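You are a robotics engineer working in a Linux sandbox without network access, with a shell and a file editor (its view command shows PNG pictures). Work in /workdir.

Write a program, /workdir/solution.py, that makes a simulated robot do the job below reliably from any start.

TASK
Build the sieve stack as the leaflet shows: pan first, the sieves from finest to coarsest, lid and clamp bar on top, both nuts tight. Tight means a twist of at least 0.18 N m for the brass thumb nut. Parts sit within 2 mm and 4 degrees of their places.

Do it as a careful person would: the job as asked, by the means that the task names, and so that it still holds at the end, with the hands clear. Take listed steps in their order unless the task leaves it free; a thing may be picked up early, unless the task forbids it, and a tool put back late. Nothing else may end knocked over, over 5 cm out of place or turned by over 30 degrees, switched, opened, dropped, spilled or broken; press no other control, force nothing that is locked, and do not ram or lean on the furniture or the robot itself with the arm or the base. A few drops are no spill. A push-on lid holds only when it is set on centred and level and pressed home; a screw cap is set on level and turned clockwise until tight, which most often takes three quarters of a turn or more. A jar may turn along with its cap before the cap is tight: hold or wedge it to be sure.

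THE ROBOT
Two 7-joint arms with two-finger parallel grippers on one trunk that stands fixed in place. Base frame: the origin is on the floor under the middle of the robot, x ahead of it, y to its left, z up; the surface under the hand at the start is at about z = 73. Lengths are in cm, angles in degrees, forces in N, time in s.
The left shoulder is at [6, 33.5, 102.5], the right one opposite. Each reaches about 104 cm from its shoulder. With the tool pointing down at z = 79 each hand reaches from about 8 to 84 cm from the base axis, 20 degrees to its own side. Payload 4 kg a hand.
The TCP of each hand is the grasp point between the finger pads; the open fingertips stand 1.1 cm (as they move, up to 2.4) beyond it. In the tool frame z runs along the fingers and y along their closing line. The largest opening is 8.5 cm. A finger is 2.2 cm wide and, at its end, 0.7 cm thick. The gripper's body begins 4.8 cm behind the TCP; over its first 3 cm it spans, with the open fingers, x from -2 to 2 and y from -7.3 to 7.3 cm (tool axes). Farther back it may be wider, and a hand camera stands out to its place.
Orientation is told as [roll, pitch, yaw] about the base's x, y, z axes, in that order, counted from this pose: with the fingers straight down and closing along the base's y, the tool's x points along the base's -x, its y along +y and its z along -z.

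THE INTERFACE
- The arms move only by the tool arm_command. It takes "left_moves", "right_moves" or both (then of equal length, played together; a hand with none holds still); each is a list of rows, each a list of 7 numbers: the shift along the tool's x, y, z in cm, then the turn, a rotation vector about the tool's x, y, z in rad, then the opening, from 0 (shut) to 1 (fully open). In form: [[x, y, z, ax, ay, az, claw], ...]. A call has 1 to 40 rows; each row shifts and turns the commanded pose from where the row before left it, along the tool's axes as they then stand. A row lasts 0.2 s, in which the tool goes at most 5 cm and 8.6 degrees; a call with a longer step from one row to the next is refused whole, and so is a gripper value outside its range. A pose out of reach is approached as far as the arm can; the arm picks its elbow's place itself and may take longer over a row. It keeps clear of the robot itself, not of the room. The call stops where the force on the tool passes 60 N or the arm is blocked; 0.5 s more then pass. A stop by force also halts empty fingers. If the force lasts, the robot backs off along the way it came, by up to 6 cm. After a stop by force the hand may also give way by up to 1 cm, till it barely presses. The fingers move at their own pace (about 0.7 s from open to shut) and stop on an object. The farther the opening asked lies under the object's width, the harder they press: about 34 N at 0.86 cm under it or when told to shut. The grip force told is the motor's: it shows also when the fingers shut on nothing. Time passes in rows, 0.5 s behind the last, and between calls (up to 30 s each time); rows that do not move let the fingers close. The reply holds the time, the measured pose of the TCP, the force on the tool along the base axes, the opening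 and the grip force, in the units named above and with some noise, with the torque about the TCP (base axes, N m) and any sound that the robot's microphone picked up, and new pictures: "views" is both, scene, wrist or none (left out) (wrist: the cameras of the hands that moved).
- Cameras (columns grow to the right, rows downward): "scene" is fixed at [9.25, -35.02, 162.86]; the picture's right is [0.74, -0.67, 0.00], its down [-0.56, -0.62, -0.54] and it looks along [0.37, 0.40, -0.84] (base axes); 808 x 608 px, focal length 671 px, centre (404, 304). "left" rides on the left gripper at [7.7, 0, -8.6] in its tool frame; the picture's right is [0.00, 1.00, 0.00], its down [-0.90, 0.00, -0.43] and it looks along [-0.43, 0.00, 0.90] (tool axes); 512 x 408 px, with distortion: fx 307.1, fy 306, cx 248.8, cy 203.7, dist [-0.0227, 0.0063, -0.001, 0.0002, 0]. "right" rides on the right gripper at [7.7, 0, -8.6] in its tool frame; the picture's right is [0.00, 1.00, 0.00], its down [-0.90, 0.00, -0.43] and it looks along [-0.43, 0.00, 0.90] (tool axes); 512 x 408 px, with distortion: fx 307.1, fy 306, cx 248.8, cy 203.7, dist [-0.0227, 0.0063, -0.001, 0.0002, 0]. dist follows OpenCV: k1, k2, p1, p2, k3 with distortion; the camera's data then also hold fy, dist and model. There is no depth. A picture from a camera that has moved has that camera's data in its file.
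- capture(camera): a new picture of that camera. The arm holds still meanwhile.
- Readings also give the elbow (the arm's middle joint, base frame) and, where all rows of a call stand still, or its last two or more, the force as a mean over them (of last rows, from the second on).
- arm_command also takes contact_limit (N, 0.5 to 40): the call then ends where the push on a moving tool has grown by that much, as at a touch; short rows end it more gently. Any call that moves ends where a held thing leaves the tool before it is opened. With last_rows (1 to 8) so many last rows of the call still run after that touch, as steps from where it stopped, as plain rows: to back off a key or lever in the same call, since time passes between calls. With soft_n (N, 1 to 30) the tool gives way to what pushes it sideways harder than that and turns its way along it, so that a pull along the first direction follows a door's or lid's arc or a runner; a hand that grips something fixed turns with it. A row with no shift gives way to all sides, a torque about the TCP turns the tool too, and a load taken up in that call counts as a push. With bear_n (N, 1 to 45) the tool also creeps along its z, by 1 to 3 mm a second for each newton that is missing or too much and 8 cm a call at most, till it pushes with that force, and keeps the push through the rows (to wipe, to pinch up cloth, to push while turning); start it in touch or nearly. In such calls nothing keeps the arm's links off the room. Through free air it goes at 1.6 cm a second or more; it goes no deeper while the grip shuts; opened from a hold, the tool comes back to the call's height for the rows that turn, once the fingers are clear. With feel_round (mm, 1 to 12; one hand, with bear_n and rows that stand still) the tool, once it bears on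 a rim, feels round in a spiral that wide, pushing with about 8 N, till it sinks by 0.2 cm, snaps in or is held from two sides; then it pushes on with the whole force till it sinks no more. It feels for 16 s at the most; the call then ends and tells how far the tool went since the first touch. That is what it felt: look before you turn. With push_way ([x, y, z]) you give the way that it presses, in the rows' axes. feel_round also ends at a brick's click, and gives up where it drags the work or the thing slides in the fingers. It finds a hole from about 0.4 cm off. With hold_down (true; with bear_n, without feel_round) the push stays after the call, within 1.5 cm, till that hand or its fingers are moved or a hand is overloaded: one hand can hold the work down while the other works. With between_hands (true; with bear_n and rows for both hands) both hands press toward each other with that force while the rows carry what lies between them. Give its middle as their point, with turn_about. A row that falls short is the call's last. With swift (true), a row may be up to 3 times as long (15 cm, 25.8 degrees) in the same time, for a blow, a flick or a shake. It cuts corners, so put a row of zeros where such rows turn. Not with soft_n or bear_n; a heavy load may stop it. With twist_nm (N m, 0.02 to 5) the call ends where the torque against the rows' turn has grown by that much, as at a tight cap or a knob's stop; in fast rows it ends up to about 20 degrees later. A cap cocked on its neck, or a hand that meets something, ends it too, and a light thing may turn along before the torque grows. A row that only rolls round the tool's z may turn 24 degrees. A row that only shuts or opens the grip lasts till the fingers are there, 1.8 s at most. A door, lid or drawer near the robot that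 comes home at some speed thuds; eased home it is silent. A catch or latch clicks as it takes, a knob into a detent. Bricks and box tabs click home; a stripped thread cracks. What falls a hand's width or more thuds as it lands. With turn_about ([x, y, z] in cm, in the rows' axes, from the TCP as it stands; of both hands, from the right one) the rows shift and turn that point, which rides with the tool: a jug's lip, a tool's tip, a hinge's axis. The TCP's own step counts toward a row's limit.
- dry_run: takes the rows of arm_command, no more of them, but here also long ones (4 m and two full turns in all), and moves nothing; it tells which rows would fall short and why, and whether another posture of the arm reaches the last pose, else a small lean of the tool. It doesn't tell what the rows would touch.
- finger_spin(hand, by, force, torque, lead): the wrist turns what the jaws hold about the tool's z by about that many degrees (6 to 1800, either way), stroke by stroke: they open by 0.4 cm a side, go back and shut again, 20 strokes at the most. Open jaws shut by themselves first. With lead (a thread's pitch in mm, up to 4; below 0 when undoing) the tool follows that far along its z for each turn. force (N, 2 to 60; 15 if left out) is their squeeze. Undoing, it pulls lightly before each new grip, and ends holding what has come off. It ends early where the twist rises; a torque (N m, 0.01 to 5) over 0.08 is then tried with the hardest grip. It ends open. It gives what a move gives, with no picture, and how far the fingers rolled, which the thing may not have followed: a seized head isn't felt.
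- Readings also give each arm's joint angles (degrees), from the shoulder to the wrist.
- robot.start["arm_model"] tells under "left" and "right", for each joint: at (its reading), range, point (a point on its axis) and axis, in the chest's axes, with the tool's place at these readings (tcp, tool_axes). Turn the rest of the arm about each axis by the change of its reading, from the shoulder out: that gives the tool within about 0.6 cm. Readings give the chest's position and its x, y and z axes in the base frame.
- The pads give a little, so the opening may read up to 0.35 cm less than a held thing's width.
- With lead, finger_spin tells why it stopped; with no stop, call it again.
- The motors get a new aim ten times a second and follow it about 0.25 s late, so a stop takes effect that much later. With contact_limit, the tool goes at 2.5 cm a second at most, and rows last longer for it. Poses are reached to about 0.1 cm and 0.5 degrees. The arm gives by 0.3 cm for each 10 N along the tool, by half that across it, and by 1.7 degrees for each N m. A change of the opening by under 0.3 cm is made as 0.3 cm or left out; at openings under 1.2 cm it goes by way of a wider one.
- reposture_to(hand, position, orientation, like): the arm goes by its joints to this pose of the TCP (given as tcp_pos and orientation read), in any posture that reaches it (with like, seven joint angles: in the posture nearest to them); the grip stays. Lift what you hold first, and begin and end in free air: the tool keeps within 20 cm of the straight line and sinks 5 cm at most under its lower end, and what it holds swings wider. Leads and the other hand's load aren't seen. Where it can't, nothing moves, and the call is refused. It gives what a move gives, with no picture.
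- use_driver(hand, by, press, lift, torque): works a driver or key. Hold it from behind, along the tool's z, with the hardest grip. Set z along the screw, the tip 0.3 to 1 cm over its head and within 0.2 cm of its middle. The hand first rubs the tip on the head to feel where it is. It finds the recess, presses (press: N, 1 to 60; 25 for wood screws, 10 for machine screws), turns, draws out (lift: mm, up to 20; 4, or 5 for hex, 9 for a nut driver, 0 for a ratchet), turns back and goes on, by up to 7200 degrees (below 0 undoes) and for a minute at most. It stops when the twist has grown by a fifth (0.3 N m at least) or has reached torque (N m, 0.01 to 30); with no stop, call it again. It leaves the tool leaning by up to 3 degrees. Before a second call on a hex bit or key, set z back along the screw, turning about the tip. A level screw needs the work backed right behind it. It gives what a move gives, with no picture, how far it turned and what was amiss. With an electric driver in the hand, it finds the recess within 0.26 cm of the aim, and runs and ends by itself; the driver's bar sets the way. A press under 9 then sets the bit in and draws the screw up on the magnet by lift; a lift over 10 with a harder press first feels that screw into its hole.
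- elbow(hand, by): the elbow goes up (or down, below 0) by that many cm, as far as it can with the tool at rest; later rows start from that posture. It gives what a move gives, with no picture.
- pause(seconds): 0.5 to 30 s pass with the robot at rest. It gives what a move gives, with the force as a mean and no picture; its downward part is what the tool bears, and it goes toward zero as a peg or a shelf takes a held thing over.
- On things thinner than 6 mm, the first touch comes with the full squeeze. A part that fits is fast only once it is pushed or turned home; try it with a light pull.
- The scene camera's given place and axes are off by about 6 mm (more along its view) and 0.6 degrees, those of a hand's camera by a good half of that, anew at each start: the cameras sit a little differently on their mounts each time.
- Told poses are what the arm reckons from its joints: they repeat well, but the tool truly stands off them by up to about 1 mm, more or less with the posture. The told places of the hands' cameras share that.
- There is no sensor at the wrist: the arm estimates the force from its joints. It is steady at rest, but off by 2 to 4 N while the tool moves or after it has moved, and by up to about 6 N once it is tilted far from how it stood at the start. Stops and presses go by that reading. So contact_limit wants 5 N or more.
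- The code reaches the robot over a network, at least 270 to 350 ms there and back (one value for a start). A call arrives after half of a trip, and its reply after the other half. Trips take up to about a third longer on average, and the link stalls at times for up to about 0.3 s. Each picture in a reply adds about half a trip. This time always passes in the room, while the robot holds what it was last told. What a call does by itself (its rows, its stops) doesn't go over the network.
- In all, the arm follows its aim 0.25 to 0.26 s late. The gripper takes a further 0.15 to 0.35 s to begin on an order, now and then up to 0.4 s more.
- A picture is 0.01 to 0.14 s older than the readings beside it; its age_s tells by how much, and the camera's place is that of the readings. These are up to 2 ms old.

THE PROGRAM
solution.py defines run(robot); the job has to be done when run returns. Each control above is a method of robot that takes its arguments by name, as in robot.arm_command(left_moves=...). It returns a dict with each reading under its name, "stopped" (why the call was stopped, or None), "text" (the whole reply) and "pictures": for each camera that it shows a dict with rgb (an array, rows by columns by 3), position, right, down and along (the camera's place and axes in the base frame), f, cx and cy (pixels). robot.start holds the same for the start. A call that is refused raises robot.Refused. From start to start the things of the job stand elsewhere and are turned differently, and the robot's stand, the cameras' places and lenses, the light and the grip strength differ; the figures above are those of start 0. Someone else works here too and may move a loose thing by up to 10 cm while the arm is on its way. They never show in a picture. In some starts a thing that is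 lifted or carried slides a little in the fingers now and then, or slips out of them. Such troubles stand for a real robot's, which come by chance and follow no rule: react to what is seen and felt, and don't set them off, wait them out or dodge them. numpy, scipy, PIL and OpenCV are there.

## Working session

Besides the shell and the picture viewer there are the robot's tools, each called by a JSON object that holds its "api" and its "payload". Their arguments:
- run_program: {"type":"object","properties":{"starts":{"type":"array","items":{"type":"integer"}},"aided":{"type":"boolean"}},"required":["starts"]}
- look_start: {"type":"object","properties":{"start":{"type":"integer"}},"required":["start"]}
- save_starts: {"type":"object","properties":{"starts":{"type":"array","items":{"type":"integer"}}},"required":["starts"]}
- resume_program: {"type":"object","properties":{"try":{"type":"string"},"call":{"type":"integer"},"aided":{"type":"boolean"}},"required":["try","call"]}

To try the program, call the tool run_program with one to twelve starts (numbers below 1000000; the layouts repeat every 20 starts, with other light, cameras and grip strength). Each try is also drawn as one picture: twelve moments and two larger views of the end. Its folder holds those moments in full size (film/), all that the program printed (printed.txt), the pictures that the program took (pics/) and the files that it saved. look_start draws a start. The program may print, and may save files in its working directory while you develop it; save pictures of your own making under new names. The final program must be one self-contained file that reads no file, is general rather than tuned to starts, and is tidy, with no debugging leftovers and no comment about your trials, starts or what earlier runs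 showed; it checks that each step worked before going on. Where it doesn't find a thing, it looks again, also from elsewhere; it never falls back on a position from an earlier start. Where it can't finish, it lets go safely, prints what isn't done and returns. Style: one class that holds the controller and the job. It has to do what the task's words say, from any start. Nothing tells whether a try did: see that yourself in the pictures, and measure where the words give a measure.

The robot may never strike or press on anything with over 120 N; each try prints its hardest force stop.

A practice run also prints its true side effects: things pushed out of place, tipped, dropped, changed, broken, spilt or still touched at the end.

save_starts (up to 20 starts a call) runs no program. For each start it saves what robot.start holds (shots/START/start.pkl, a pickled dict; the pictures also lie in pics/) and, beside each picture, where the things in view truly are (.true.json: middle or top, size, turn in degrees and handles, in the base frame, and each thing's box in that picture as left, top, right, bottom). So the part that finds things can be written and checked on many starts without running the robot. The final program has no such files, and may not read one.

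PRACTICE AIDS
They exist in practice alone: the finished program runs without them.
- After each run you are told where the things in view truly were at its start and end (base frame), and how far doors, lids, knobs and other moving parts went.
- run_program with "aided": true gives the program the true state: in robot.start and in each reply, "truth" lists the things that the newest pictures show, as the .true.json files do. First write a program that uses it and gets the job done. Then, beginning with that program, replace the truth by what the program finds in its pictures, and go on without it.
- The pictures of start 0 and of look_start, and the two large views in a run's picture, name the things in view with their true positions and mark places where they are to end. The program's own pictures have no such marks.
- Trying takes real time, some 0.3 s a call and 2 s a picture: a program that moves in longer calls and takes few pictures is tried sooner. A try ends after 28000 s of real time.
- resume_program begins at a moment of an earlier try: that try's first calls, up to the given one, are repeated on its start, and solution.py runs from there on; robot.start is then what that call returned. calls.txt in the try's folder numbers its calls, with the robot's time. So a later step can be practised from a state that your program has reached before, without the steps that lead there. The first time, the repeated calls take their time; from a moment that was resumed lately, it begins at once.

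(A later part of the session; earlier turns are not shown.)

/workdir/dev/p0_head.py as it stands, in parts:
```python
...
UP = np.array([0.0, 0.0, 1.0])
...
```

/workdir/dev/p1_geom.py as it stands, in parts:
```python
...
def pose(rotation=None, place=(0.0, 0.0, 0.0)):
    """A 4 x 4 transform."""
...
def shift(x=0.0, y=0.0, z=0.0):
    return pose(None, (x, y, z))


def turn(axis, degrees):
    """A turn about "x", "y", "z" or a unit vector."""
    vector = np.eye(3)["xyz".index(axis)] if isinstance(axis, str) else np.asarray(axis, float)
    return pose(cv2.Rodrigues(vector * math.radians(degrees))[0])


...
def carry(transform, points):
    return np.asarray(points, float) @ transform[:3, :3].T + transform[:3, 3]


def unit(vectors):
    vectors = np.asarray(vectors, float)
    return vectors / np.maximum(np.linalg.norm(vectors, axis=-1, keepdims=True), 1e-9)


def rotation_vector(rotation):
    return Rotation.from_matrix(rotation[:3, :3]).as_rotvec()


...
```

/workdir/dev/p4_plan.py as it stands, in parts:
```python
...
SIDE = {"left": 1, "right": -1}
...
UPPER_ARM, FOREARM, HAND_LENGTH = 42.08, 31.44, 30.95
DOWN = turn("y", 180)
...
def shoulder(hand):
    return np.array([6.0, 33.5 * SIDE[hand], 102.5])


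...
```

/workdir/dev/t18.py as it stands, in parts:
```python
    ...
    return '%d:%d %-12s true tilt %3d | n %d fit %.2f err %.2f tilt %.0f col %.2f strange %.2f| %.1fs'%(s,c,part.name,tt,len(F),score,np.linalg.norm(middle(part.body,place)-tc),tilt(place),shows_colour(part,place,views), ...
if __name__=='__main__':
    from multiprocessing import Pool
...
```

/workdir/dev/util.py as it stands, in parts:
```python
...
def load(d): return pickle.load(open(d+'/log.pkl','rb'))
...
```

```bash
cd /workdir && cat dev/harness.py dev/x_drop.py dev/util.py dev/calls.py dev/build.sh dev/tr.sh dev/ed.py; python3 -c "
import pickle
s=pickle.load(open('shots/0/start.pkl','rb'))
import pprint; pprint.pprint(s['arm_model']['right'])
"
```

```text
import pickle, time as _time, traceback, sys as _sys
np.set_printoptions(precision=2,suppress=True,linewidth=200)
_T=open('trace.txt','w'); _depth=[0]; _fits=[]; _S=[None]
def say(*a):
    t=_S[0].readings.get('time_s',0) if _S[0] else 0
    print('%4d %5.0f'%(len(_S[0].robot.log)-1 if _S[0] else 0,t),'  '*_depth[0],*a,file=_T,flush=True)
class Logged:
    def __init__(s,robot):
        s._r=robot; s.log=[]; s.Refused=robot.Refused; s.tag=None; s.truth=[]; s.base=None
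        s.start=robot.start
        if 'left_tcp_pos' not in s.start: s.start.update(robot.pause(seconds=.5))
        s.log.append(('start',None,{},dict(s.start)))
    def __getattr__(s,name):
        f=getattr(s._r,name)
        def call(**k):
            try: r=f(**k)
            except Exception as e:
                say('REFUSED',name,e); raise
            s.log.append((name,s.tag,k,dict(r)))
            if r.get('pictures') and 'truth' in r:
                s.truth=r['truth']
                for t in s.truth:
                    if 'base' in t['name']: s.base=np.array(t['centre'])
            h=k.get('hand') or ('left' if 'left_moves' in k else 'right')
            if name=='capture': pass
            elif name=='dry_run':
                if 'every row is in reach' not in r['text']: say('dry:',r['text'].replace('\n',' | ')[:260])
            else:
                extra={a:b for a,b in r.items() if a not in('text','truth','pictures','stopped','time_s') and not a.startswith(('left_','right_','chest')) and 'allow' not in a}
                if r.get('stopped') or extra or 'twist_nm' in k or name not in('arm_command','pause'):
                    say('>',name,{a:b for a,b in k.items() if 'moves' not in a and a not in('views','like','hand')},'STOP' if r.get('stopped') else '',str(r.get('stopped') or '').replace('stopped in ','').replace(' hand): the ',') ')[:60],{a:b for a,b in extra.items() if not a.startswith('stopped')} or '','F',r[h+'_force'],'Tz',r[h+'_wrist_torque'][2],'w',r[h+'_width'],'p',r[h+'_tcp_pos'],'yaw',r[h+'_orientation'][2],'q7',r[h+'_joint angles'][6])
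            return r
        return call
    def save(s): pickle.dump(s.log,open('log.pkl','wb'))
def _err(s,part):
    if part.pose is None: return 'pose None'
    m=middle(part.body,part.pose); out='at %s tilt %.1f'%(m-s.base.pose[:3,3],tilt(part.pose))
    key={'pan':'bottom pan','lid':'sieve lid','left nut':'brass thumb nut','right nut':'brass thumb nut'}.get(part.name,part.name)
    T=[t for t in s.robot.truth if t['name']==key]
    if T and s.robot.base is not None:
        t=min(T,key=lambda t:np.linalg.norm(m-t['centre'])); c=np.array(t['centre'])-[*s.robot.base[:2],74]
        out+=' | true %s tilt %s err %s'%(c,t['tilt'],m-s.base.pose[:3,3]-c)
    return out
_fit=fit
def fit(*a,**k):
    r=_fit(*a,**k); _fits.append(r); return r
def _wrap(name,head=False,show=None):
    f=getattr(SieveStacker,name)
    def g(s,*a,**k):
        part=next((x for x in a if isinstance(x,SimpleNamespace) and hasattr(x,'seat')),None) or next((s.load[x] for x in a if isinstance(x,str) and x in SIDE),None)
        old=s.robot.tag; s.robot.tag=(name,part and part.name); n=len(_fits)
        if head: say(name,part.name if part else '',*[x for x in a if isinstance(x,str)]); _depth[0]+=1
        try: r=f(s,*a,**k)
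        finally:
            s.robot.tag=old
            if head: _depth[0]-=1
        if show: 
            txt=show(s,part,r,_fits[n:],a)
            if txt: say(name,txt)
        return r
    setattr(SieveStacker,name,g)
for _n in('install','pick_up','search','set_aside','reposture','screw_down','insert','regain_base','release_at','withdraw','locate_base','take_stock'): _wrap(_n,True)
_wrap('find',show=lambda s,p,r,F,a:'%s %s %.2f %s'%(p.name,r,max([f[1] for f in F]+[0]),_err(s,p) if r else ''))
_wrap('track',show=lambda s,p,r,F,a:'%s first %.2f last %.2f %s'%(r,F[0][1],F[-1][1],_err(s,p)))
_wrap('check_grip',show=lambda s,p,r,F,a:'%s w%.2f sc %.2f/%.2f grip %s lean %.1f %s'%(r,s.readings[a[0]+'_width'],F[0][1] if F else 0,max([f[1] for f in F[1:]]+[0]),p.grip[:3,3],180-tilt(p.grip),_err(s,p)))
_wrap('lower',show=lambda s,p,r,F,a:'height %.2f'%r)
_wrap('plan',show=lambda s,p,r,F,a:'None' if r is None else '%s grasp %d slant %.0f lean %.0f '%(r[0],[g is r[2] for g in p.body.grasps].index(True),180-tilt(r[3]),180-tilt(r[1]@r[3])))
_wrap('travel',show=lambda s,p,r,F,a:'FAILED to %s'%a[1][:3,3] if r is None else '')
_wrap('bring',show=lambda s,p,r,F,a:'FAILED' if r is None else '')
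_wrap('calibrate',show=lambda s,p,r,F,a:'%s %d views offset %s base %s true %s'%(a[0],len(r),s.offset[a[0]],s.base.pose[:3,3],s.robot.base))
_wrap('release_at',show=lambda s,p,r,F,a:'%s '%s.in_seat(p)+' '.join('%.2f'%f[1] for f in F[-2:])+' '+_err(s,p))
_wrap('follow_base',show=lambda s,p,r,F,a:'%s %.2f/%.2f(%d) %s yaw %.1f true %s'%(r,F[0][1],max(f[1] for f in F),len(F),s.base.pose[:2,3],math.degrees(math.atan2(s.base.pose[1,0],s.base.pose[0,0])),[(t['centre'][:2],t['yaw']) for t in s.robot.truth if 'base' in t['name']]))
_wrap('twist_borne',show=lambda s,p,r,F,a:'%.2f'%r)
_wrap('start_thread',show=lambda s,p,r,F,a:'%s sunk %.2f'%(r,np.subtract(*[l[3][a[0]+'_tcp_pos'][2] for l in s.robot.log[-2 if r else -3:][:2]])))
def run(robot):
    t0=_time.time(); robot=Logged(robot); s=_S[0]=SieveStacker(robot)
    try: s.build()
    except Exception: traceback.print_exc(file=_sys.stdout); traceback.print_exc(file=_T)
    say('end wall %.0f'%(_time.time()-t0))
    robot.save(); pickle.dump(dict(mount=s.mount,offset=s.offset,wood=s.wood,base=s.base.pose),open('state.pkl','wb'))

_rng=np.random.default_rng(); _move=SieveStacker.move; DROP_P=0.2; ODD_P=0.25
def _mv(s,hand,tools,width=None,look=False,**k):
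    part=s.load[hand]; tools=list(tools)
    if part and s.robot.tag and s.robot.tag[0]=='travel' and len(tools)>6 and np.linalg.norm(tools[-1][:2,3]-s.base.pose[:2,3])<11 and not hasattr(part,'hit') and _rng.random()<DROP_P:
        part.hit=1; n=max(len(tools)-int(_rng.integers(0,9)),3); tools=(tools+[tools[-1]]*3)[:n+2]
        rows=rows_along(s.aim[hand],tools,0.0)[:40]
        for r in rows[-3:]: r[6]=(part.grasp.width+1.5)/8.5
        s.command('arm_command',**{hand+'_moves':rows}); s.aim[hand]=s.measured(hand)
        say('INJECTED DROP',part.name,'from',(inverse(s.base.pose)@tools[-3]@part.grip)[:3,3])
        _move(s,hand,[shift(z=2.5)@s.aim[hand]],part.grasp.width+1.5)
        reply=_move(s,hand,[s.aim[hand]],0.0,look); reply['arrived']=False; reply['stopped']='injected'
        return reply
    return _move(s,hand,tools,width,look,**k)
SieveStacker.move=_mv
_put=SieveStacker.put_in
def _pu(s,hand):
    part=s.load[hand]; b=part.body
    if not hasattr(part,'hit') and _rng.random()<ODD_P:
        part.hit=1; spot=s.free_spot(hand,part); P=[]; C=[]; want=90 if b is BAR else _rng.choice([90,125,125]) if b is not LID else 125
        for ax,lean,head,z in itertools.product('x' if b is BAR else 'xy',(75,90,105,115,125,-75,-90,-105,-115,-125),range(0,360,30),(0.3,1.5,3,4.5)):
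            p=turn('z',head)@turn(ax,lean)@shift(*-middle(b,np.eye(4))); P.append(spot@shift(z=z-lowest(b,p))@p); C.append(abs(abs(lean)-want)*.5+z)
        pl=s.bring(hand,target_of(P,C,hover=0.1))
        if pl is not None:
            say('ODD DROP',part.name,'lean %.0f z %.1f'%(tilt(pl),lowest(b,pl)-74)); s.set_fingers(hand,part.grasp.opening); s.go(hand,s.aim[hand]@shift(z=-4),1.5); s.set_fingers(hand,0.0)
            return None
        if not s.holding(hand): return None
    return _put(s,hand)
SieveStacker.put_in=_pu
SieveStacker.screw_down=lambda s,hand,nut: True
_search=SieveStacker.search
def _se(s,part):
    r=s.robot.capture(camera='scene')
    key={'pan':'bottom pan','lid':'sieve lid','left nut':'brass thumb nut','right nut':'brass thumb nut'}.get(part.name,part.name)
    say('SCENE',part.name,[(np.array(t['centre'])-s.base.pose[:3,3],t['tilt']) for t in r.get('truth',[]) if t['name']==key])
    pickle.dump({p.name:(p.pose,p.done) for p in s.parts+[s.base,s.board,s.leaflet]},open('known%d.pkl'%(len(s.robot.log)-1),'wb'))
    return _search(s,part)
SieveStacker.search=_se
_inst=SieveStacker.install
def _in(s,p):
    if getattr(s,'broken',0) and p.body is not BAR and p.body is not NUT: return
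    try: _inst(s,p)
    except RuntimeError as e:
        say('GAVE UP',e); print('gave up',e); s.broken=1
        if p.body is BAR or any(s.load.values()): raise
SieveStacker.install=_in
import sys, pickle, json, glob, time, os
D=os.path.dirname(os.path.abspath(__file__))
for f in sorted(glob.glob(D+"/p[0-5]_*.py")): exec(compile(open(f).read(),f,"exec"))
np.set_printoptions(precision=3,suppress=True,linewidth=170)
def overlay(view,items,scale=3,pad=25,others=(),size=None):
    im=cv2.resize(np.clip(view.image[...,::-1],0,255).astype(np.uint8),None,fx=scale,fy=scale,interpolation=cv2.INTER_CUBIC); allp=[]
    for body,place in items:
        e=visible_edges(view,body,place,others)
        if not len(e): continue
        px=project(view,carry(place,e[:,:3]))[0]; allp.append(px)
        for u,v in px: cv2.circle(im,(int(((u+.5)*scale-.5)*16),int(((v+.5)*scale-.5)*16)),14,(255,0,255),-1,cv2.LINE_AA,4)
    if pad is None or not allp: return im if size is None else cv2.resize(im,size,interpolation=cv2.INTER_AREA)
    a=np.vstack(allp); c=(a.min(0)+a.max(0))/2*scale; h=((a.max(0)-a.min(0)).max()/2+pad/scale)*scale
    im=cv2.getRectSubPix(im,(int(2*h),int(2*h)),tuple(map(float,c)))
    return cv2.resize(im,size or (400,400),interpolation=cv2.INTER_AREA)
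def sheet(ims,n,path='view/a.png'):
    ims=list(ims)
    while len(ims)%n: ims.append(np.zeros_like(ims[0]))
    cv2.imwrite(path,np.vstack([np.hstack(ims[k:k+n]) for k in range(0,len(ims),n)]))
def load(d): return pickle.load(open(d+'/log.pkl','rb'))
def rundir(i,runs=('008','009','010')): return [d for r in runs for d in glob.glob(f'/workdir/runs/{r}_start{i}')][0]
def truth_of(log):
    T=[]
    for n,t,k,r in log:
        for x in r.get('truth',[]):
            if not any(x['name']==u['name'] and np.linalg.norm(np.array(x['centre'])-u['centre'])<3 for u in T): T.append(x)
    return T
def setup(i):
    log=load(rundir(i)); V=[]
    for n,t,k,r in log[1:]:
        for h in r.get('pictures',{}):
            v=make_view(r['pictures'][h],h,r[h+'_width']); v.tag=t; V.append(v)
    T=truth_of(log); b=[t for t in T if 'base' in t['name']][0]['centre']; base=thing('base',BASE,place=shift(b[0],b[1],74))
    f=f'/workdir/dev/cache/m{i}.pkl'
    if not os.path.exists(f):
        os.makedirs('/workdir/dev/cache',exist_ok=True)
        pickle.dump({h:fit_mount(base,[v for v in V if v.hand==h and v.tag=='calib']) for h in SIDE},open(f,'wb'))
    M=pickle.load(open(f,'rb'))
    for h in SIDE:
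        for v in V:
            if v.hand==h: v.camera=v.told@M[h][0]
        w=wood_colour([v for v in V if v.hand==h and v.tag=='survey'])
        for v in V:
            if v.hand==h: v.wood=w
    return V,T,base
KINDS=[('finest sieve',SIEVE,'blue'),('fine sieve',SIEVE,'green'),('medium sieve',SIEVE,'gold'),('coarse sieve',SIEVE,'red'),('sieve lid',LID,'grey'),('bottom pan',PAN,'grey'),('clamp bar',BAR,'grey'),('brass thumb nut',NUT,'gold'),('brass thumb nut',NUT,'gold')]
def replay(d):
    """views by call number, calibrated as the run had them"""
    log=load(d); st=pickle.load(open(d+'/state.pkl','rb')); V={}
    for i,(n,t,k,r) in enumerate(log):
        for h in (r.get('pictures') or {}) if i else ():
            if h=='scene': continue
            v=make_view(r['pictures'][h],h,r[h+'_width']); v.tag=t; told=shift(*st['offset'][h])@v.told
            v.camera,v.tool,v.wood=told@st['mount'][h],told@inverse(CAMERA_MOUNT),st['wood'].get(h); v.truth=r.get('truth'); V[i]=v
    return log,V,thing('base',BASE,place=st['base'])
def show(views,n=3,scale=1):
    sheet([cv2.resize(np.clip(v.image[...,::-1],0,255).astype(np.uint8),None,fx=scale,fy=scale) for v in views],n)
import pickle,sys,numpy as np
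log=pickle.load(open(sys.argv[1]+'/log.pkl','rb'))
for i in range(int(sys.argv[2]),int(sys.argv[3])+1):
    n,t,k,r=log[i]
    if n=='dry_run': continue
    h=k.get('hand') or ('left' if 'left_moves' in k else 'right' if 'right_moves' in k else h)
    rows=np.array(k.get(h+'_moves',[[0]*7]))
    print(i,'%.0f'%r['time_s'],n[:5],len(rows),'d',rows[:,:3].sum(0).round(2),'rz %.0f'%np.degrees(rows[:,5].sum()),'o%.1f'%(rows[-1,6]*8.5),','.join('%s=%s'%(a[:4],b) for a,b in k.items() if 'moves' not in a and a not in('hand','views')),'|',r[h+'_tcp_pos'],r[h+'_orientation'],r[h+'_force'],r[h+'_wrist_torque'][2],'w',r[h+'_width'],'g',r[h+'_grip_force'],'q',r[h+'_joint angles'][6],(r['stopped'] or '')[11:60])
#!/bin/bash
# usage: build.sh [extra files]
cd /workdir; : > solution.py
for f in dev/p[0-9]_*.py; do cat $f >> solution.py; case $f in *p6_*|*p7_*) echo >> solution.py;; *p9_*) ;; *) printf '\n\n' >> solution.py;; esac; done
for f in "$@"; do cat $f >> solution.py; done
python3 -m py_compile solution.py
#!/bin/bash
# compact trace: tr.sh dir [from-pattern]
grep -v "{}   {\"\|10.0}   {\"" $1/trace.txt | sed -n "/${2:-install}/,\$p" | sed -e "s/{\"[a-z]* joints allow[^}]*}//" -e 's/  */ /g' -e 's/\[ /[/g' | cut -c1-${W:-190}
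def sub(f,a,b):
    f='/workdir/dev/'+f; s=open(f).read(); assert s.count(a)==1,(f,a,s.count(a)); open(f,'w').write(s.replace(a,b))
def between(f,a,b,new):
    f='/workdir/dev/'+f; s=open(f).read(); i=s.index(a); j=s.index(b,i+1) if b else len(s); open(f,'w').write(s[:i]+new+s[j:])
{'at': [-52.27, 36.49, -92.12, 91.82, 36.52, 89.79, 139.75],
 'axis': [[0.0, 0.0, 1.0],
          [0.7909, 0.6119, 0.0],
          [-0.3639, 0.4703, -0.804],
          [-0.5209, 0.6128, 0.5942],
          [-0.7602, -0.6496, 0.0035],
          [-0.6496, 0.7602, -0.0011],
          [-0.0008, 0.0008, 1.0]],
 'point': [[6.0, -33.0, -12.84],
           [5.58, -33.33, 0.0],
           [12.73, -43.61, 16.91],
           [20.05, -53.12, 34.21],
           [35.56, -39.19, 34.51],
           [43.6, -32.29, 34.48],
           [43.61, -32.29, 17.73]],
 'range': [[-175.0, 175.0],
           [-126.0, 126.0],
           [-175.0, 175.0],
           [2.0, 145.0],
           [-175.0, 175.0],
           [-117.0, 117.0],
           [-175.0, 175.0]],
 'slides': [False, False, False, False, False, False, False],
 'tcp': [43.62, -32.3, 3.53],
 'tool_axes': [[-1.0, -0.0045, -0.0008],
               [-0.0045, 1.0, -0.0008],
               [0.0008, -0.0008, -1.0]]}
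```

```bash
cd /workdir && cat > dev/t23.py <<'EOF'
# extract right-arm call data
import pickle,glob,numpy as np,os
out={}
for d in sorted(glob.glob('/workdir/runs/01[2-5]_start*')):
    if not os.path.exists(d+'/log.pkl'): continue
    log=pickle.load(open(d+'/log.pkl','rb')); st=pickle.load(open(d+'/state.pkl','rb'))
    L=[]
    for n,t,k,r in log:
        L.append((n,t,k,{a:b for a,b in r.items() if a not in('pictures','truth')}))
    out[os.path.basename(d)]=(L,st['base'])
pickle.dump(out,open('/workdir/dev/cache/calls.pkl','wb'))
print(len(out))
EOF
python3 dev/t23.py; python3 - <<'EOF'
import pickle
D=pickle.load(open('/workdir/dev/cache/calls.pkl','rb'))
L,b=D['015_start31']
for i,(n,t,k,r) in enumerate(L):
    if n=='dry_run': print(i,r); break
seen=set()
for key,(L,b) in D.items():
  for i,(n,t,k,r) in enumerate(L):
    if n=='dry_run' and 'every row' not in r['text']:
        s=r['text'][:60]
        if len(seen)<6 and s not in seen: seen.add(s); print(key,i,r['text'])
EOF
```

```text
31
1 {'stopped': None, 'text': 'every row is in reach', 'every row is in reach': ''}
015_start20 228 left hand would fall short: row 16, 17, 18, 19 (row 16: joint 4, 5 at its end (1 is at the shoulder); short by 0.3 cm and 6.0 degrees; another posture of the arm reaches the last pose)
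015_start20 238 left hand would fall short: row 3, 4, 5, 6, 7, 8, 9, 10, 11, 12, 13, 14, 15 (row 3: joint 4 at its end (1 is at the shoulder); short by 0.4 cm and 3.0 degrees; another posture of the arm reaches the last pose)
015_start20 239 left hand would fall short: row 4, 5, 6, 7, 8, 9, 10, 11, 12, 13, 14, 15, 16 (row 4: joint 4 at its end (1 is at the shoulder); short by 0.7 cm and 5.0 degrees; another posture of the arm reaches the last pose)
015_start20 240 left hand would fall short: row 3, 5, 6, 7, 8, 9, 10, 11, 12, 13, 14, 15, 16, 17 (row 3: joint 2, 4 at its end (1 is at the shoulder); short by 2.5 cm and 0.0 degrees; another posture of the arm reaches the last pose)
015_start20 241 left hand would fall short: row 3, 4, 6, 7, 8, 9, 10, 11, 12, 13, 14, 15, 16, 17, 18 (row 3: joint 2, 4 at its end (1 is at the shoulder); short by 3.8 cm and 0.0 degrees; another posture of the arm reaches the last pose)
015_start21 201 right hand would fall short: row 13, 14, 15, 16, 17, 18, 19, 20, 21, 22, 23 (row 13: joint 4, 5 at its end (1 is at the shoulder); short by 0.5 cm and 3.0 degrees; another posture of the arm reaches the last pose)
```

```bash
cd /workdir && cat > dev/t24.py <<'EOF'
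exec(open('/workdir/dev/util.py').read().replace("__file__","'/workdir/dev/util.py'"))
D=pickle.load(open('/workdir/dev/cache/calls.pkl','rb'))
def tool_of(r,h): return pose(Rotation.from_euler('xyz',r[h+'_orientation'],degrees=True).as_matrix(),r[h+'_tcp_pos'])@DOWN
def swivel(h,w,e):
    s=shoulder(h); a=unit(w-s); up=unit(UP-a[2]*a); out=np.cross(up,a)*SIDE[h]; v=e-s
    return math.degrees(math.atan2(v@out,v@up))
def fk(M,q):
    T=np.eye(4); ax=[];pt=[]
    for a,p,q0,qq in zip(M['axis'],M['point'],M['at'],q):
        ax.append(T[:3,:3]@a); pt.append(carry(T,p))
        T=T@shift(*p)@turn(unit(a),qq-q0)@shift(*-np.array(p))
    tool=shift(z=102.47)@T@pose(np.array(M['tool_axes']).T,M['tcp'])
    return tool,np.array(ax),np.array(pt)+[0,0,102.47]
def follow(M,q,tools,W=np.ones(7)):
    q=np.array(q,float)
    for t in tools:
        for _ in range(2):
            T,ax,pt=fk(M,q)
            J=np.vstack([np.cross(ax,T[:3,3]-pt).T,ax.T])
            e=np.r_[t[:3,3]-T[:3,3],rotation_vector(t@T.T)]
            q=q+np.degrees(W*(np.linalg.pinv(J*W)@e))
    return q
if __name__=='__main__':
  R=[]
  for key,(L,b) in D.items():
    M=L[0][3]['arm_model']['right']; prev=L[0][3]; h='right'
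    for i,(n,t,k,r) in enumerate(L):
        if h+'_tcp_pos' not in r: continue
        if n=='arm_command' and h+'_moves' in k and not r['stopped'] and len(k[h+'_moves'])>3:
            T0=fk(M,prev[h+'_joint angles'])[0]; tools=[];T=T0
            for row in k[h+'_moves']:
                T=T@pose(Rotation.from_rotvec(row[3:6]).as_matrix(),row[:3]); tools.append(T)
            q=follow(M,prev[h+'_joint angles'],tools)
            w0=carry(tool_of(prev,h),(0,0,-HAND_LENGTH)); w1=carry(tool_of(r,h),(0,0,-HAND_LENGTH))
            R.append((key,i,swivel(h,w0,np.array(prev[h+'_elbow'])),swivel(h,w1,np.array(r[h+'_elbow'])),swivel(h,w1,fk(M,q)[2][3]),len(tools),r[h+'_elbow'][1]-b[1,3],w1[1]-b[1,3],b[1,3],*prev[h+'_joint angles'],*r[h+'_joint angles'],*q))
        prev=r
  pickle.dump(R,open('/workdir/dev/cache/sw.pkl','wb'))
  A=np.array([x[2:] for x in R])
  print(len(A)); 
  for nm,v in (('change',A[:,1]-A[:,0]),('pred err',A[:,1]-A[:,2]),('swivel',A[:,1]),('elbow y',A[:,4]),('wrist y',A[:,5])): print(nm,np.percentile(v,[0,1,5,25,50,75,95,99,100]))
EOF
time python3 dev/t24.py
```

```text
Traceback (most recent call last):
  File "/workdir/dev/t24.py", line 33, in <module>
    q=follow(M,prev[h+'_joint angles'],tools)
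  File "/workdir/dev/t24.py", line 20, in follow
    e=np.r_[t[:3,3]-T[:3,3],rotation_vector(t@T.T)]
                            ~~~~~~~~~~~~~~~^^^^^^^
  File "/workdir/dev/p1_geom.py", line 37, in rotation_vector
    return Rotation.from_matrix(rotation[:3, :3]).as_rotvec()
           ~~~~~~~~~~~~~~~~~~~~^^^^^^^^^^^^^^^^^^
  File "scipy/spatial/transform/_rotation.pyx", line 1143, in scipy.spatial.transform._rotation.Rotation.from_matrix
ValueError: Non-positive determinant (left-handed or null coordinate frame) in rotation matrix 0: [[ -500.234 -5380.106  2937.62 ]
 [  195.336  2094.046 -1144.398]
 [ -767.009 -8243.329  4501.463]].

real	0m1.492s
user	0m1.602s
sys	0m0.072s
```

```bash
cd /workdir && sed -i 's/rotation_vector(t@T.T)/rotation_vector(t@inverse(T))/' dev/t24.py && time python3 dev/t24.py
```

```text
2246
change [-132.744 -106.472  -32.006   -7.005    0.       5.109   30.241  106.436  133.56 ]
pred err [-123.57   -60.796   -2.757   -0.375   -0.006    0.391    6.801   64.353  113.752]
swivel [-105.373 -101.108  -51.798   -6.326    8.543   22.448   49.793   75.558   89.706]
elbow y [-62.463 -56.367 -48.932 -37.517 -29.622 -20.832  -6.105  -0.041   9.672]
wrist y [-64.094 -51.357 -39.782 -28.614 -16.683  -6.262   3.578  14.433  15.17 ]
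real	0m18.216s
user	0m18.312s
sys	0m0.092s
```

```bash
cd /workdir && python3 - <<'EOF'
import pickle,numpy as np
np.set_printoptions(precision=0,suppress=True,linewidth=220)
R=pickle.load(open('/workdir/dev/cache/sw.pkl','rb'))
big=[x for x in R if abs(x[3]-x[4])>8]
print(len(big))
import collections
for x in big[::5]:
    a=np.array(x[2:]); print(x[0][:3]+x[0][9:],x[1],'sw',a[:3],'n',x[5],'ey %.0f wy %.0f by %.0f'%tuple(a[4:7]),a[7:14],a[14:21],a[21:28])
EOF
```

```text
198
0120 244 sw [24. 32. 16.] n 5 ey -45 wy -26 by 4 [  4.  54. -27.  48.  14. 100.  66.] [-15.  45. -46. 100.  40.  53.  41.] [ -3.  39. -25. 101.  21.  45.  57.]
0128 230 sw [-30. -59. -67.] n 25 ey -7 wy -7 by 4 [ 54.  43.  44.  67. -29.  80. 106.] [ 63.  54.  75.  68. -51.  92. -80.] [ 64.  57.  83.  68. -58.  96. -77.]
0128 274 sw [ -57. -102.  -82.] n 21 ey -2 wy -7 by 4 [ 62.  52.  74.  66. -50.  93. -81.] [  62.   72.  113.   66.  -81.  118. -175.] [  65.   63.   97.   66.  -68.  106. -234.]
0128 317 sw [ -95.  -95. -105.] n 25 ey -2 wy -7 by 4 [  64.   70.  108.   70.  -77.  112. -175.] [  65.   70.  108.   70.  -77.  112. -176.] [  63.   75.  115.   70.  -84.  118. -374.]
01318 232 sw [ 7. 67. 54.] n 12 ey -34 wy -6 by -7 [  17.   33.  -10.   79.    6.   69. -128.] [-11.  58. -84.  78.  58.  91.  93.] [-10.  51. -72.  77.  48.  84.  99.]
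0141 270 sw [-69.  65. -18.] n 13 ey -38 wy -7 by -1 [  80.   54.   95.   94.  -54.   92. -101.] [ -8.  53. -87.  90.  54.  88.  39.] [ 60.  27.  38.  93. -18.  67. 102.]
0141 280 sw [ 61. -66.   9.] n 13 ey 1 wy -7 by -1 [ -7.  51. -84.  90.  51.  86.  42.] [  80.   52.   93.   94.  -52.   90. -135.] [  22.   26.  -18.   91.    8.   65. -191.]
0141 290 sw [-66.  61. -12.] n 14 ey -37 wy -6 by -1 [  80.   53.   92.   94.  -53.   90. -135.] [ -7.  52. -84.  90.  51.  85.  41.] [ 52.  25.  27.  92. -13.  65.  98.]
01410 290 sw [13.  1. 10.] n 6 ey -28 wy -18 by -1 [-31.  21. -30.  99.   3.  63.  92.] [ 19.  18.  -1. 100.   0.  62.  40.] [  1.  20. -25.  99.  10.  63.  31.]
01412 258 sw [-46.  52.  -1.] n 14 ey -32 wy -6 by 4 [  52.   52.   58.   56.  -42.   90. -134.] [ 10.  56. -61.  52.  47.  92.  89.] [ 31.  45.   3.  54.  -2.  81. 114.]
01412 272 sw [-52.  48.  -9.] n 14 ey -32 wy -6 by 4 [  54.   54.   64.   56.  -47.   92. -120.] [ 10.  55. -57.  53.  44.  89.  88.] [ 36.  45.  14.  55. -10.  81. 116.]
01412 286 sw [-46.  48.  -5.] n 13 ey -32 wy -6 by 4 [  52.   52.   57.   56.  -42.   89. -103.] [ 11.  55. -56.  53.  43.  89.  91.] [ 34.  45.   9.  55.  -6.  80. 116.]
01413 284 sw [-65.  60. -12.] n 14 ey -37 wy -6 by 4 [  82.   52.   88.   88.  -53.   90. -132.] [  1.  52. -81.  84.  51.  86.  50.] [ 55.  28.  25.  87. -13.  67. 101.]
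01413 294 sw [ 63. -63.  11.] n 13 ey -4 wy -6 by 4 [  1.  54. -83.  84.  53.  88.  48.] [  81.   52.   87.   88.  -52.   89. -135.] [  27.   29.  -18.   85.   10.   67. -187.]
01413 304 sw [-63.  63. -11.] n 14 ey -38 wy -6 by 4 [  81.   52.   87.   88.  -52.   89. -135.] [  1.  54. -82.  84.  53.  87.  48.] [ 53.  29.  22.  86. -12.  67. 101.]
01414 367 sw [-33.  32.   2.] n 14 ey -30 wy -6 by 14 [  47.   58.   39.   33.  -33.   95. -135.] [ 30.  59. -33.  30.  28.  95. 116.] [ 38.  56.   0.  32.   0.  92. 124.]
01414 377 sw [ 38. -25.   2.] n 13 ey -22 wy -6 by 14 [ 29.  60. -39.  32.  33.  95. 113.] [  45.   57.   30.   33.  -25.   94. -138.] [  38.   56.    0.   33.   -0.   91. -146.]
0142 263 sw [ 36. -50.  -8.] n 13 ey -17 wy -6 by 14 [ 26.  53. -42.  48.  32.  88. 124.] [  61.   55.   61.   50.  -46.   93. -109.] [  45.   47.   12.   49.   -9.   84. -126.]
0142 277 sw [ 47. -47.   5.] n 13 ey -17 wy -6 by 14 [ 23.  56. -54.  47.  42.  91. 106.] [  60.   54.   57.   51.  -44.   92. -124.] [  39.   48.   -3.   49.    2.   83. -146.]
0142 295 sw [-41.  49.   1.] n 14 ey -34 wy -6 by 14 [  58.   53.   51.   50.  -38.   90. -123.] [ 23.  57. -56.  48.  44.  91.  96.] [ 41.  48.   1.  49.  -1.  83. 116.]
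0143 249 sw [-54.  51. -13.] n 13 ey -31 wy -6 by -1 [ 53.  53.  68.  63. -48.  91. -99.] [  2.  54. -63.  60.  46.  89.  80.] [ 35.  42.  19.  62. -13.  78. 115.]
0143 259 sw [ 55. -53.   8.] n 13 ey -6 wy -6 by -1 [  1.  55. -66.  60.  49.  90.  77.] [  53.   52.   67.   63.  -47.   90. -137.] [  21.   42.  -10.   61.    7.   77. -169.]
0143 269 sw [-57.  48. -10.] n 14 ey -31 wy -6 by -1 [  54.   54.   72.   63.  -51.   92. -132.] [  3.  53. -59.  60.  43.  87.  80.] [ 33.  42.  16.  62. -11.  78. 112.]
0145 243 sw [-16. -27. -12.] n 4 ey -18 wy -25 by 4 [ 26.  42.  24.  72. -18.  90.  89.] [ 51.  36.  48. 115. -38.  46. 110.] [ 35.  31.  24. 115. -20.  38.  92.]
0145 465 sw [-13. -27. -18.] n 6 ey -20 wy -18 by 4 [ 37.  14.  49. 110. -21.  64. 111.] [ 77.  24.  66. 106. -24.  66.  58.] [ 68.  19.  51. 106. -16.  63.  49.]
0146 283 sw [ 49. -59.   2.] n 13 ey -10 wy -7 by 9 [ 13.  50. -63.  68.  44.  85.  95.] [  72.   53.   76.   71.  -51.   91. -112.] [  39.   37.   -1.   69.    1.   74. -147.]
0146 299 sw [-57.  57.  -8.] n 14 ey -37 wy -7 by 9 [  72.   52.   74.   71.  -50.   90. -134.] [ 11.  54. -71.  68.  50.  88.  70.] [ 47.  37.  14.  70.  -9.  74. 108.]
0146 313 sw [-53.  50.  -7.] n 14 ey -36 wy -7 by 9 [  71.   50.   71.   72.  -47.   88. -120.] [ 12.  51. -64.  68.  44.  84.  74.] [ 47.  37.  13.  70.  -8.  73. 109.]
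0147 308 sw [-59.  58. -10.] n 14 ey -37 wy -6 by 9 [  73.   53.   77.   71.  -51.   91. -134.] [ 11.  54. -72.  68.  51.  89.  68.] [ 49.  37.  18.  70. -11.  74. 108.]
0147 318 sw [ 56. -55.   8.] n 13 ey -11 wy -6 by 9 [ 11.  54. -70.  68.  49.  88.  69.] [  72.   51.   72.   71.  -48.   89. -136.] [  35.   38.  -10.   69.    6.   73. -173.]
0147 328 sw [-60.  57. -12.] n 14 ey -36 wy -6 by 9 [  73.   54.   78.   72.  -52.   91. -131.] [ 11.  54. -70.  68.  50.  88.  68.] [ 50.  37.  19.  71. -12.  74. 108.]
0149 357 sw [ 44. -48.   2.] n 13 ey -15 wy -7 by 9 [ 19.  56. -49.  44.  39.  91.  99.] [  52.   56.   57.   46.  -44.   94. -135.] [  34.   49.   -0.   45.    0.   85. -154.]
0149 367 sw [-48.  44.  -6.] n 14 ey -31 wy -7 by 9 [  52.   56.   58.   46.  -44.   94. -135.] [ 19.  57. -50.  44.  40.  91.  98.] [ 37.  50.  10.  45.  -7.  85. 119.]
0149 377 sw [ 44. -48.   2.] n 13 ey -15 wy -7 by 9 [ 19.  57. -50.  44.  40.  91.  98.] [  52.   56.   58.   47.  -45.   93. -135.] [  34.   50.   -1.   45.    0.   85. -155.]
01521 75 sw [ -0.   0. -15.] n 6 ey -25 wy -18 by -1 [ 56.   1.  18. 134.  24.  31. -57.] [ 16.  38.   1.  78.  -6.  83. -13.] [ 28.  39.  24.  78. -17.  85.  -3.]
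01525 104 sw [ 5. 76. -0.] n 22 ey -61 wy -30 by 4 [  86.   78.   -3.  126.   65.   82. -113.] [ -42.   57. -112.  132.   72.   84.  -97.] [ 29.   1.  13. 134.  12.  26. -26.]
01526 260 sw [17. 28. 40.] n 6 ey -44 wy -33 by 9 [ -5.  38. -27. 113.  62.  24. -69.] [ -2.  64. -30.  48.  21.  92. -20.] [ -5.  67. -41.  48.  30.  94. -25.]
01527 411 sw [ 4. 24.  3.] n 13 ey -4 wy -24 by 9 [ 81.  94.  -1. 138.  95.  98. 130.] [ 66.  87. -16. 145.  92. 117. 132.] [ 79.  35.  -5. 157.  97.  94. 168.]
01530 237 sw [-17.  41.   1.] n 40 ey -48 wy -22 by -1 [-46.  77.  16. 120. -66.  98. -69.] [-44.  32. -94. 130.  62.  55. -86.] [ 18.   3.  -6. 132.  18.  28. -39.]
01531 254 sw [-55. -33. -47.] n 40 ey -2 wy -13 by -6 [  33.   71.   60.   46.  116.  -80. -111.] [ 75.  38.  60. 142. 157.  46.  68.] [ 82.  48.  75. 142. 173.  42.  48.]
```

```bash
cd /workdir && grep -n "" runs/015_start24/trace.txt | awk -F: '{print $0}' | grep -E "^[0-9]+: +(10[0-9]|11[0-9]|12[0-5]) " | cut -c1-200 | sed 's/  */ /g'; echo; W=200 dev/tr.sh runs/015_start28 | grep -E "install|release_at|DROP|insert|lower|follow_base" | cut -c1-210
```

```text
52: 101 220 > arm_command {'contact_limit': 7.0} STOP row 11 (left) force on the tool changed by as much as was as F [0.6, 1.4, -0.4] Tz 0.1 w 0.41 p [57.25, 3.99, 82.39] yaw 89.7 q7 61.7
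53: 101 223 check_grip True w0.41 sc 0.58/0.58 grip [0.02 3.75 4.15] lean 0.1 at [0.01 0.03 5.93] tilt 0.2 | true [0. 0.1 5.9] tilt 0 err [ 0.01 -0.07 0.03]
54: 101 223 lower height 0.03
55: 101 223 release_at finest sieve left
56: 103 227 follow_base True 0.76/0.76(1) [53.45 3.99] yaw -0.0 true [([53.5, 4.0], -90.0)]
57: 103 227 release_at True 0.64 0.67 at [-0.01 0.04 5.9 ] tilt 0.0 | true [0. 0.1 5.9] tilt 0 err [-0.01 -0.06 -0. ]
58: 103 227 install fine sieve
59: 103 227 pick_up fine sieve
60: 109 239 track True first 0.58 last 0.26 at [-10.16 -35.13 1.36] tilt 13.8 | true [-10.1 -35.1 1.5] tilt 14 err [-0.06 -0.03 -0.14]
61: 109 239 plan right grasp 0 slant 9 lean 17 
62: 111 244 track True first 0.61 last 0.27 at [-10.17 -35.12 1.37] tilt 13.8 | true [-10.1 -35.1 1.5] tilt 14 err [-0.07 -0.02 -0.13]
63: 113 248 track True first 0.52 last 0.26 at [-10.17 -35.11 1.38] tilt 14.0 | true [-10.1 -35.1 1.5] tilt 14 err [-0.07 -0.01 -0.12]
64: 115 251 check_grip True w0.44 sc 0.55/0.55 grip [-0.32 -3.74 4.09] lean 9.3 at [-10.13 -35.06 5.51] tilt 13.9 | true [-10.1 -35.1 5.5] tilt 13 err [-0.03 0.04 0.01]
65: 117 251 > arm_command {} STOP row 23 (right) arm was blocked (upper arm on something outsi {'the right upper arm leant on something, up to 59 N': '', 'hardest press of base, trunk or arm so f
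66: 117 258 travel FAILED to [ 50.51 -21.46 82.1 ]
67: 117 258 check_grip True w0.44 sc 0.00/0.00 grip [-0.32 -3.74 4.09] lean 9.3 at [ 1.55 -35.17 11.47] tilt 34.9 | true [-10.1 -35.1 5.5] tilt 13 err [11.65 -0.07 5.97]
68: 118 258 dry: right hand would fall short: row 23, 24, 25, 26 (row 23: joint 5, 7 at its end (1 is at the shoulder); short by 0.2 cm and 3.0 degrees; another posture of the arm reaches the las
69: 119 258 dry: right hand would fall short: row 19, 20, 21, 22, 23, 24, 25, 26, 27, 28 (row 19: joint 6, 7 at its end (1 is at the shoulder); short by 0.4 cm and 12.0 degrees; another posture o
70: 120 258 dry: right hand would fall short: row 24, 25, 26, 27 (row 24: joint 5, 7 at its end (1 is at the shoulder); short by 0.4 cm and 7.0 degrees; another posture of the arm reaches the las
71: 121 258 dry: right hand would fall short: row 18, 19, 20, 21, 22, 23, 24, 25, 26, 27, 28 (row 18: joint 6, 7 at its end (1 is at the shoulder); short by 0.2 cm and 5.0 degrees; another postur
72: 121 258 reposture fine sieve right
73: 122 258 > arm_command {} {'the right upper arm leant on something, up to 40 N': '', 'hardest press of base, trunk or arm so far': '49 N', 'stops so far': 1} F [0.0, -0.4, -1.3] Tz 0.03 w 
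74: 123 264 > reposture_to {'position': [42.0, -20.0, 106.0], 'orientation': [0.0, 0.0, -25.0]} {'hardest press of base, trunk or arm so far': '49 N', 'stops so far': 1} F [0.5, 0.1, -0.7] Tz
75: 125 270 > arm_command {} {'hardest press of base, trunk or arm so far': '49 N', 'stops so far': 1} F [-1.5, 0.1, 2.4] Tz 0.02 w 0.44 p [53.93, -19.71, 103.7] yaw -140.4 q7 -53.2

 54 82 install pan
 62 127 follow_base True 0.67/0.67(1) [53.58 3.98] yaw 0.3 true [([53.5, 4.0], -90.0)]
 62 127 insert pan right
 64 132 lower height 0.04
 64 132 release_at pan right
 66 135 follow_base True 0.64/0.64(1) [53.57 3.95] yaw 0.3 true [([53.5, 4.0], -90.0)]
 66 135 release_at True 0.58 0.60 at [0.05 0.03 3.2 ] tilt 0.0 | true [0. 0.1 3.2] tilt 0 err [0.05 -0.07 -0. ]
 66 135 install finest sieve
 76 157 follow_base True 0.74/0.74(1) [53.53 4.05] yaw 0.1 true [([53.5, 4.0], -90.0)]
 76 157 insert finest sieve left
 78 162 lower height -0.04
 78 162 release_at finest sieve left
 80 166 follow_base True 0.76/0.76(1) [53.53 4.03] yaw 0.0 true [([53.5, 4.0], -90.0)]
 80 166 release_at True 0.67 0.67 at [0.01 0.04 5.9 ] tilt 0.0 | true [0. 0.1 5.9] tilt 0 err [0.01 -0.06 -0. ]
 80 166 install fine sieve
 90 187 follow_base True 0.76/0.76(1) [53.56 4.01] yaw 0.4 true [([53.5, 4.0], -90.0)]
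 90 187 insert fine sieve right
 92 192 lower height 0.08
 92 192 release_at fine sieve right
 94 196 follow_base True 0.76/0.76(1) [53.55 4. ] yaw 0.3 true [([53.5, 4.0], -90.0)]
 94 196 release_at True 0.58 0.63 at [0.08 0.01 8.6 ] tilt 0.0 | true [0.1 0. 8.6] tilt 0 err [-0.02 0.01 -0. ]
 94 196 install medium sieve
 104 217 follow_base True 0.79/0.79(1) [53.53 4.06] yaw 0.0 true [([53.5, 4.0], -90.0)]
 104 217 insert medium sieve left
 106 222 lower height 0.03
 106 222 release_at medium sieve left
 108 226 follow_base True 0.77/0.77(1) [53.54 4.04] yaw 0.0 true [([53.5, 4.0], -90.0)]
 108 226 release_at True 0.71 0.72 at [0. 0.06 11.3 ] tilt 0.0 | true [0. 0.1 11.3] tilt 0 err [0. -0.04 0. ]
 108 226 install coarse sieve
 116 245 follow_base True 0.79/0.79(1) [53.52 4.03] yaw 0.0 true [([53.5, 4.0], -90.0)]
 116 245 insert coarse sieve left
 118 249 lower height 0.05
 118 249 release_at coarse sieve left
 120 253 follow_base True 0.77/0.77(1) [53.54 4.03] yaw -0.0 true [([53.5, 4.0], -90.0)]
 120 253 release_at True 0.65 0.67 at [-0.09 -0.02 14. ] tilt 0.0 | true [-0.1 0. 14. ] tilt 0 err [0.01 -0.02 0. ]
 120 253 install lid
 130 275 INJECTED DROP lid from [12.5 0. 17.2]
 143 297 follow_base True 0.76/0.76(1) [53.53 4.04] yaw 0.0 true [([53.5, 4.0], -90.0)]
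 159 340 follow_base True 0.73/0.73(1) [53.55 4.04] yaw 0.1 true [([53.5, 4.0], -90.0)]
 159 340 insert lid left
 161 345 lower height -0.17
 161 345 release_at lid left
 163 348 follow_base True 0.74/0.74(1) [53.52 4.03] yaw -0.0 true [([53.5, 4.0], -90.0)]
 167 356 follow_base True 0.75/0.75(1) [53.53 4.02] yaw 0.0 true [([53.5, 4.0], -90.0)]
 167 356 release_at True 0.74 0.74 at [0.09 0.02 16.02] tilt 0.4 | true [0.1 0. 16.2] tilt 0 err [-0.01 0.02 -0.18]
 167 356 install clamp bar
 175 374 INJECTED DROP clamp bar from [4.17 -0. 21.3 ]
 188 396 follow_base True 0.67/0.67(1) [53.55 3.97] yaw 0.3 true [([53.5, 4.0], -90.0)]
 196 426 follow_base True 0.58/0.58(1) [53.57 3.99] yaw 0.5 true [([53.5, 4.0], -90.0)]
 196 426 insert clamp bar right
 198 432 lower height -0.02
 198 432 release_at clamp bar right
 200 436 follow_base True 0.67/0.67(1) [53.53 3.96] yaw 0.4 true [([53.5, 4.0], -90.0)]
 200 436 release_at True 0.54 0.61 at [0.06 -0.04 18.08] tilt 0.0 | true [0.1 0. 18.1] tilt 180 err [-0.04 -0.04 -0.02]
 200 436 install left nut
 214 466 follow_base True 0.66/0.66(1) [53.56 4.04] yaw 0.0 true [([53.5, 4.0], -90.0)]
 214 466 insert left nut left
 216 470 lower height -0.03
 218 477 release_at left nut left
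 220 481 follow_base True 0.73/0.73(1) [53.54 4.03] yaw 0.0 true [([53.5, 4.0], -90.0)]
 220 481 release_at True 0.60 0.59 at [-0.06 6.36 20.5 ] tilt 0.0 | true [0. 6.4 20.4] tilt 0 err [-0.06 -0.04 0.1 ]
 220 481 install right nut
 234 506 follow_base True 0.61/0.61(1) [53.53 3.99] yaw 0.3 true [([53.5, 4.0], -90.0)]
 234 506 insert right nut right
 236 509 lower height -0.06
 238 517 release_at right nut right
 240 520 follow_base True 0.61/0.61(1) [53.59 3.95] yaw 0.2 true [([53.5, 4.0], -90.0)]
 240 520 release_at True 0.55 0.59 at [-0.01 -6.48 20.5 ] tilt 0.0 | true [0. -6.4 20.4] tilt 0 err [-0.01 -0.08 0.1 ]
```

```bash
cd /workdir && ls runs/015_start28 | head -20; cat > dev/t25.py <<'EOF'
import pickle,sys,numpy as np
names=['bottom pan','finest sieve','fine sieve','medium sieve','coarse sieve','sieve lid']
log=pickle.load(open(sys.argv[1]+'/log.pkl','rb')); last={}; b=None
for i,(n,t,k,r) in enumerate(log):
    T=r.get('truth') if r.get('pictures') else None
    if not T: continue
    for x in T:
        if 'base' in x['name']: b=np.array(x['centre'])
    ch=[]
    for x in T:
        if x['name'] in names and b is not None:
            c=np.array(x['centre'])-b
            if np.hypot(*c[:2])<.8 and c[2]+b[2]<76+2.7*(names.index(x['name'])+1):
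                c=tuple(c[:2].round(1))
                if last.get(x['name'])!=c: ch.append((x['name'],[float(v) for v in c])); last[x['name']]=c
    if ch: print(i,t,ch)
EOF
python3 dev/t25.py runs/015_start28
```

```text
calls.txt
film
film.png
known135.pkl
known180.pkl
log.pkl
pics
printed.txt
solution.py
state.pkl
trace.txt
64 ('lower', 'pan') [('bottom pan', [0.0, 0.1])]
78 ('lower', 'finest sieve') [('finest sieve', [0.0, 0.1])]
92 ('lower', 'fine sieve') [('fine sieve', [0.1, 0.0])]
106 ('lower', 'medium sieve') [('fine sieve', [0.0, 0.0]), ('medium sieve', [0.0, 0.1])]
108 ('release_at', 'medium sieve') [('fine sieve', [0.0, 0.1])]
118 ('lower', 'coarse sieve') [('coarse sieve', [-0.1, 0.0])]
161 ('lower', 'lid') [('medium sieve', [0.0, 0.0]), ('coarse sieve', [0.0, 0.0]), ('sieve lid', [0.1, 0.0])]
177 ('travel', 'clamp bar') [('fine sieve', [-0.1, 0.1]), ('medium sieve', [-0.2, 0.1]), ('coarse sieve', [-0.3, 0.0]), ('sieve lid', [-0.3, 0.0])]
216 ('lower', 'left nut') [('coarse sieve', [-0.2, 0.0])]
236 ('lower', 'right nut') [('medium sieve', [-0.1, 0.1])]
```

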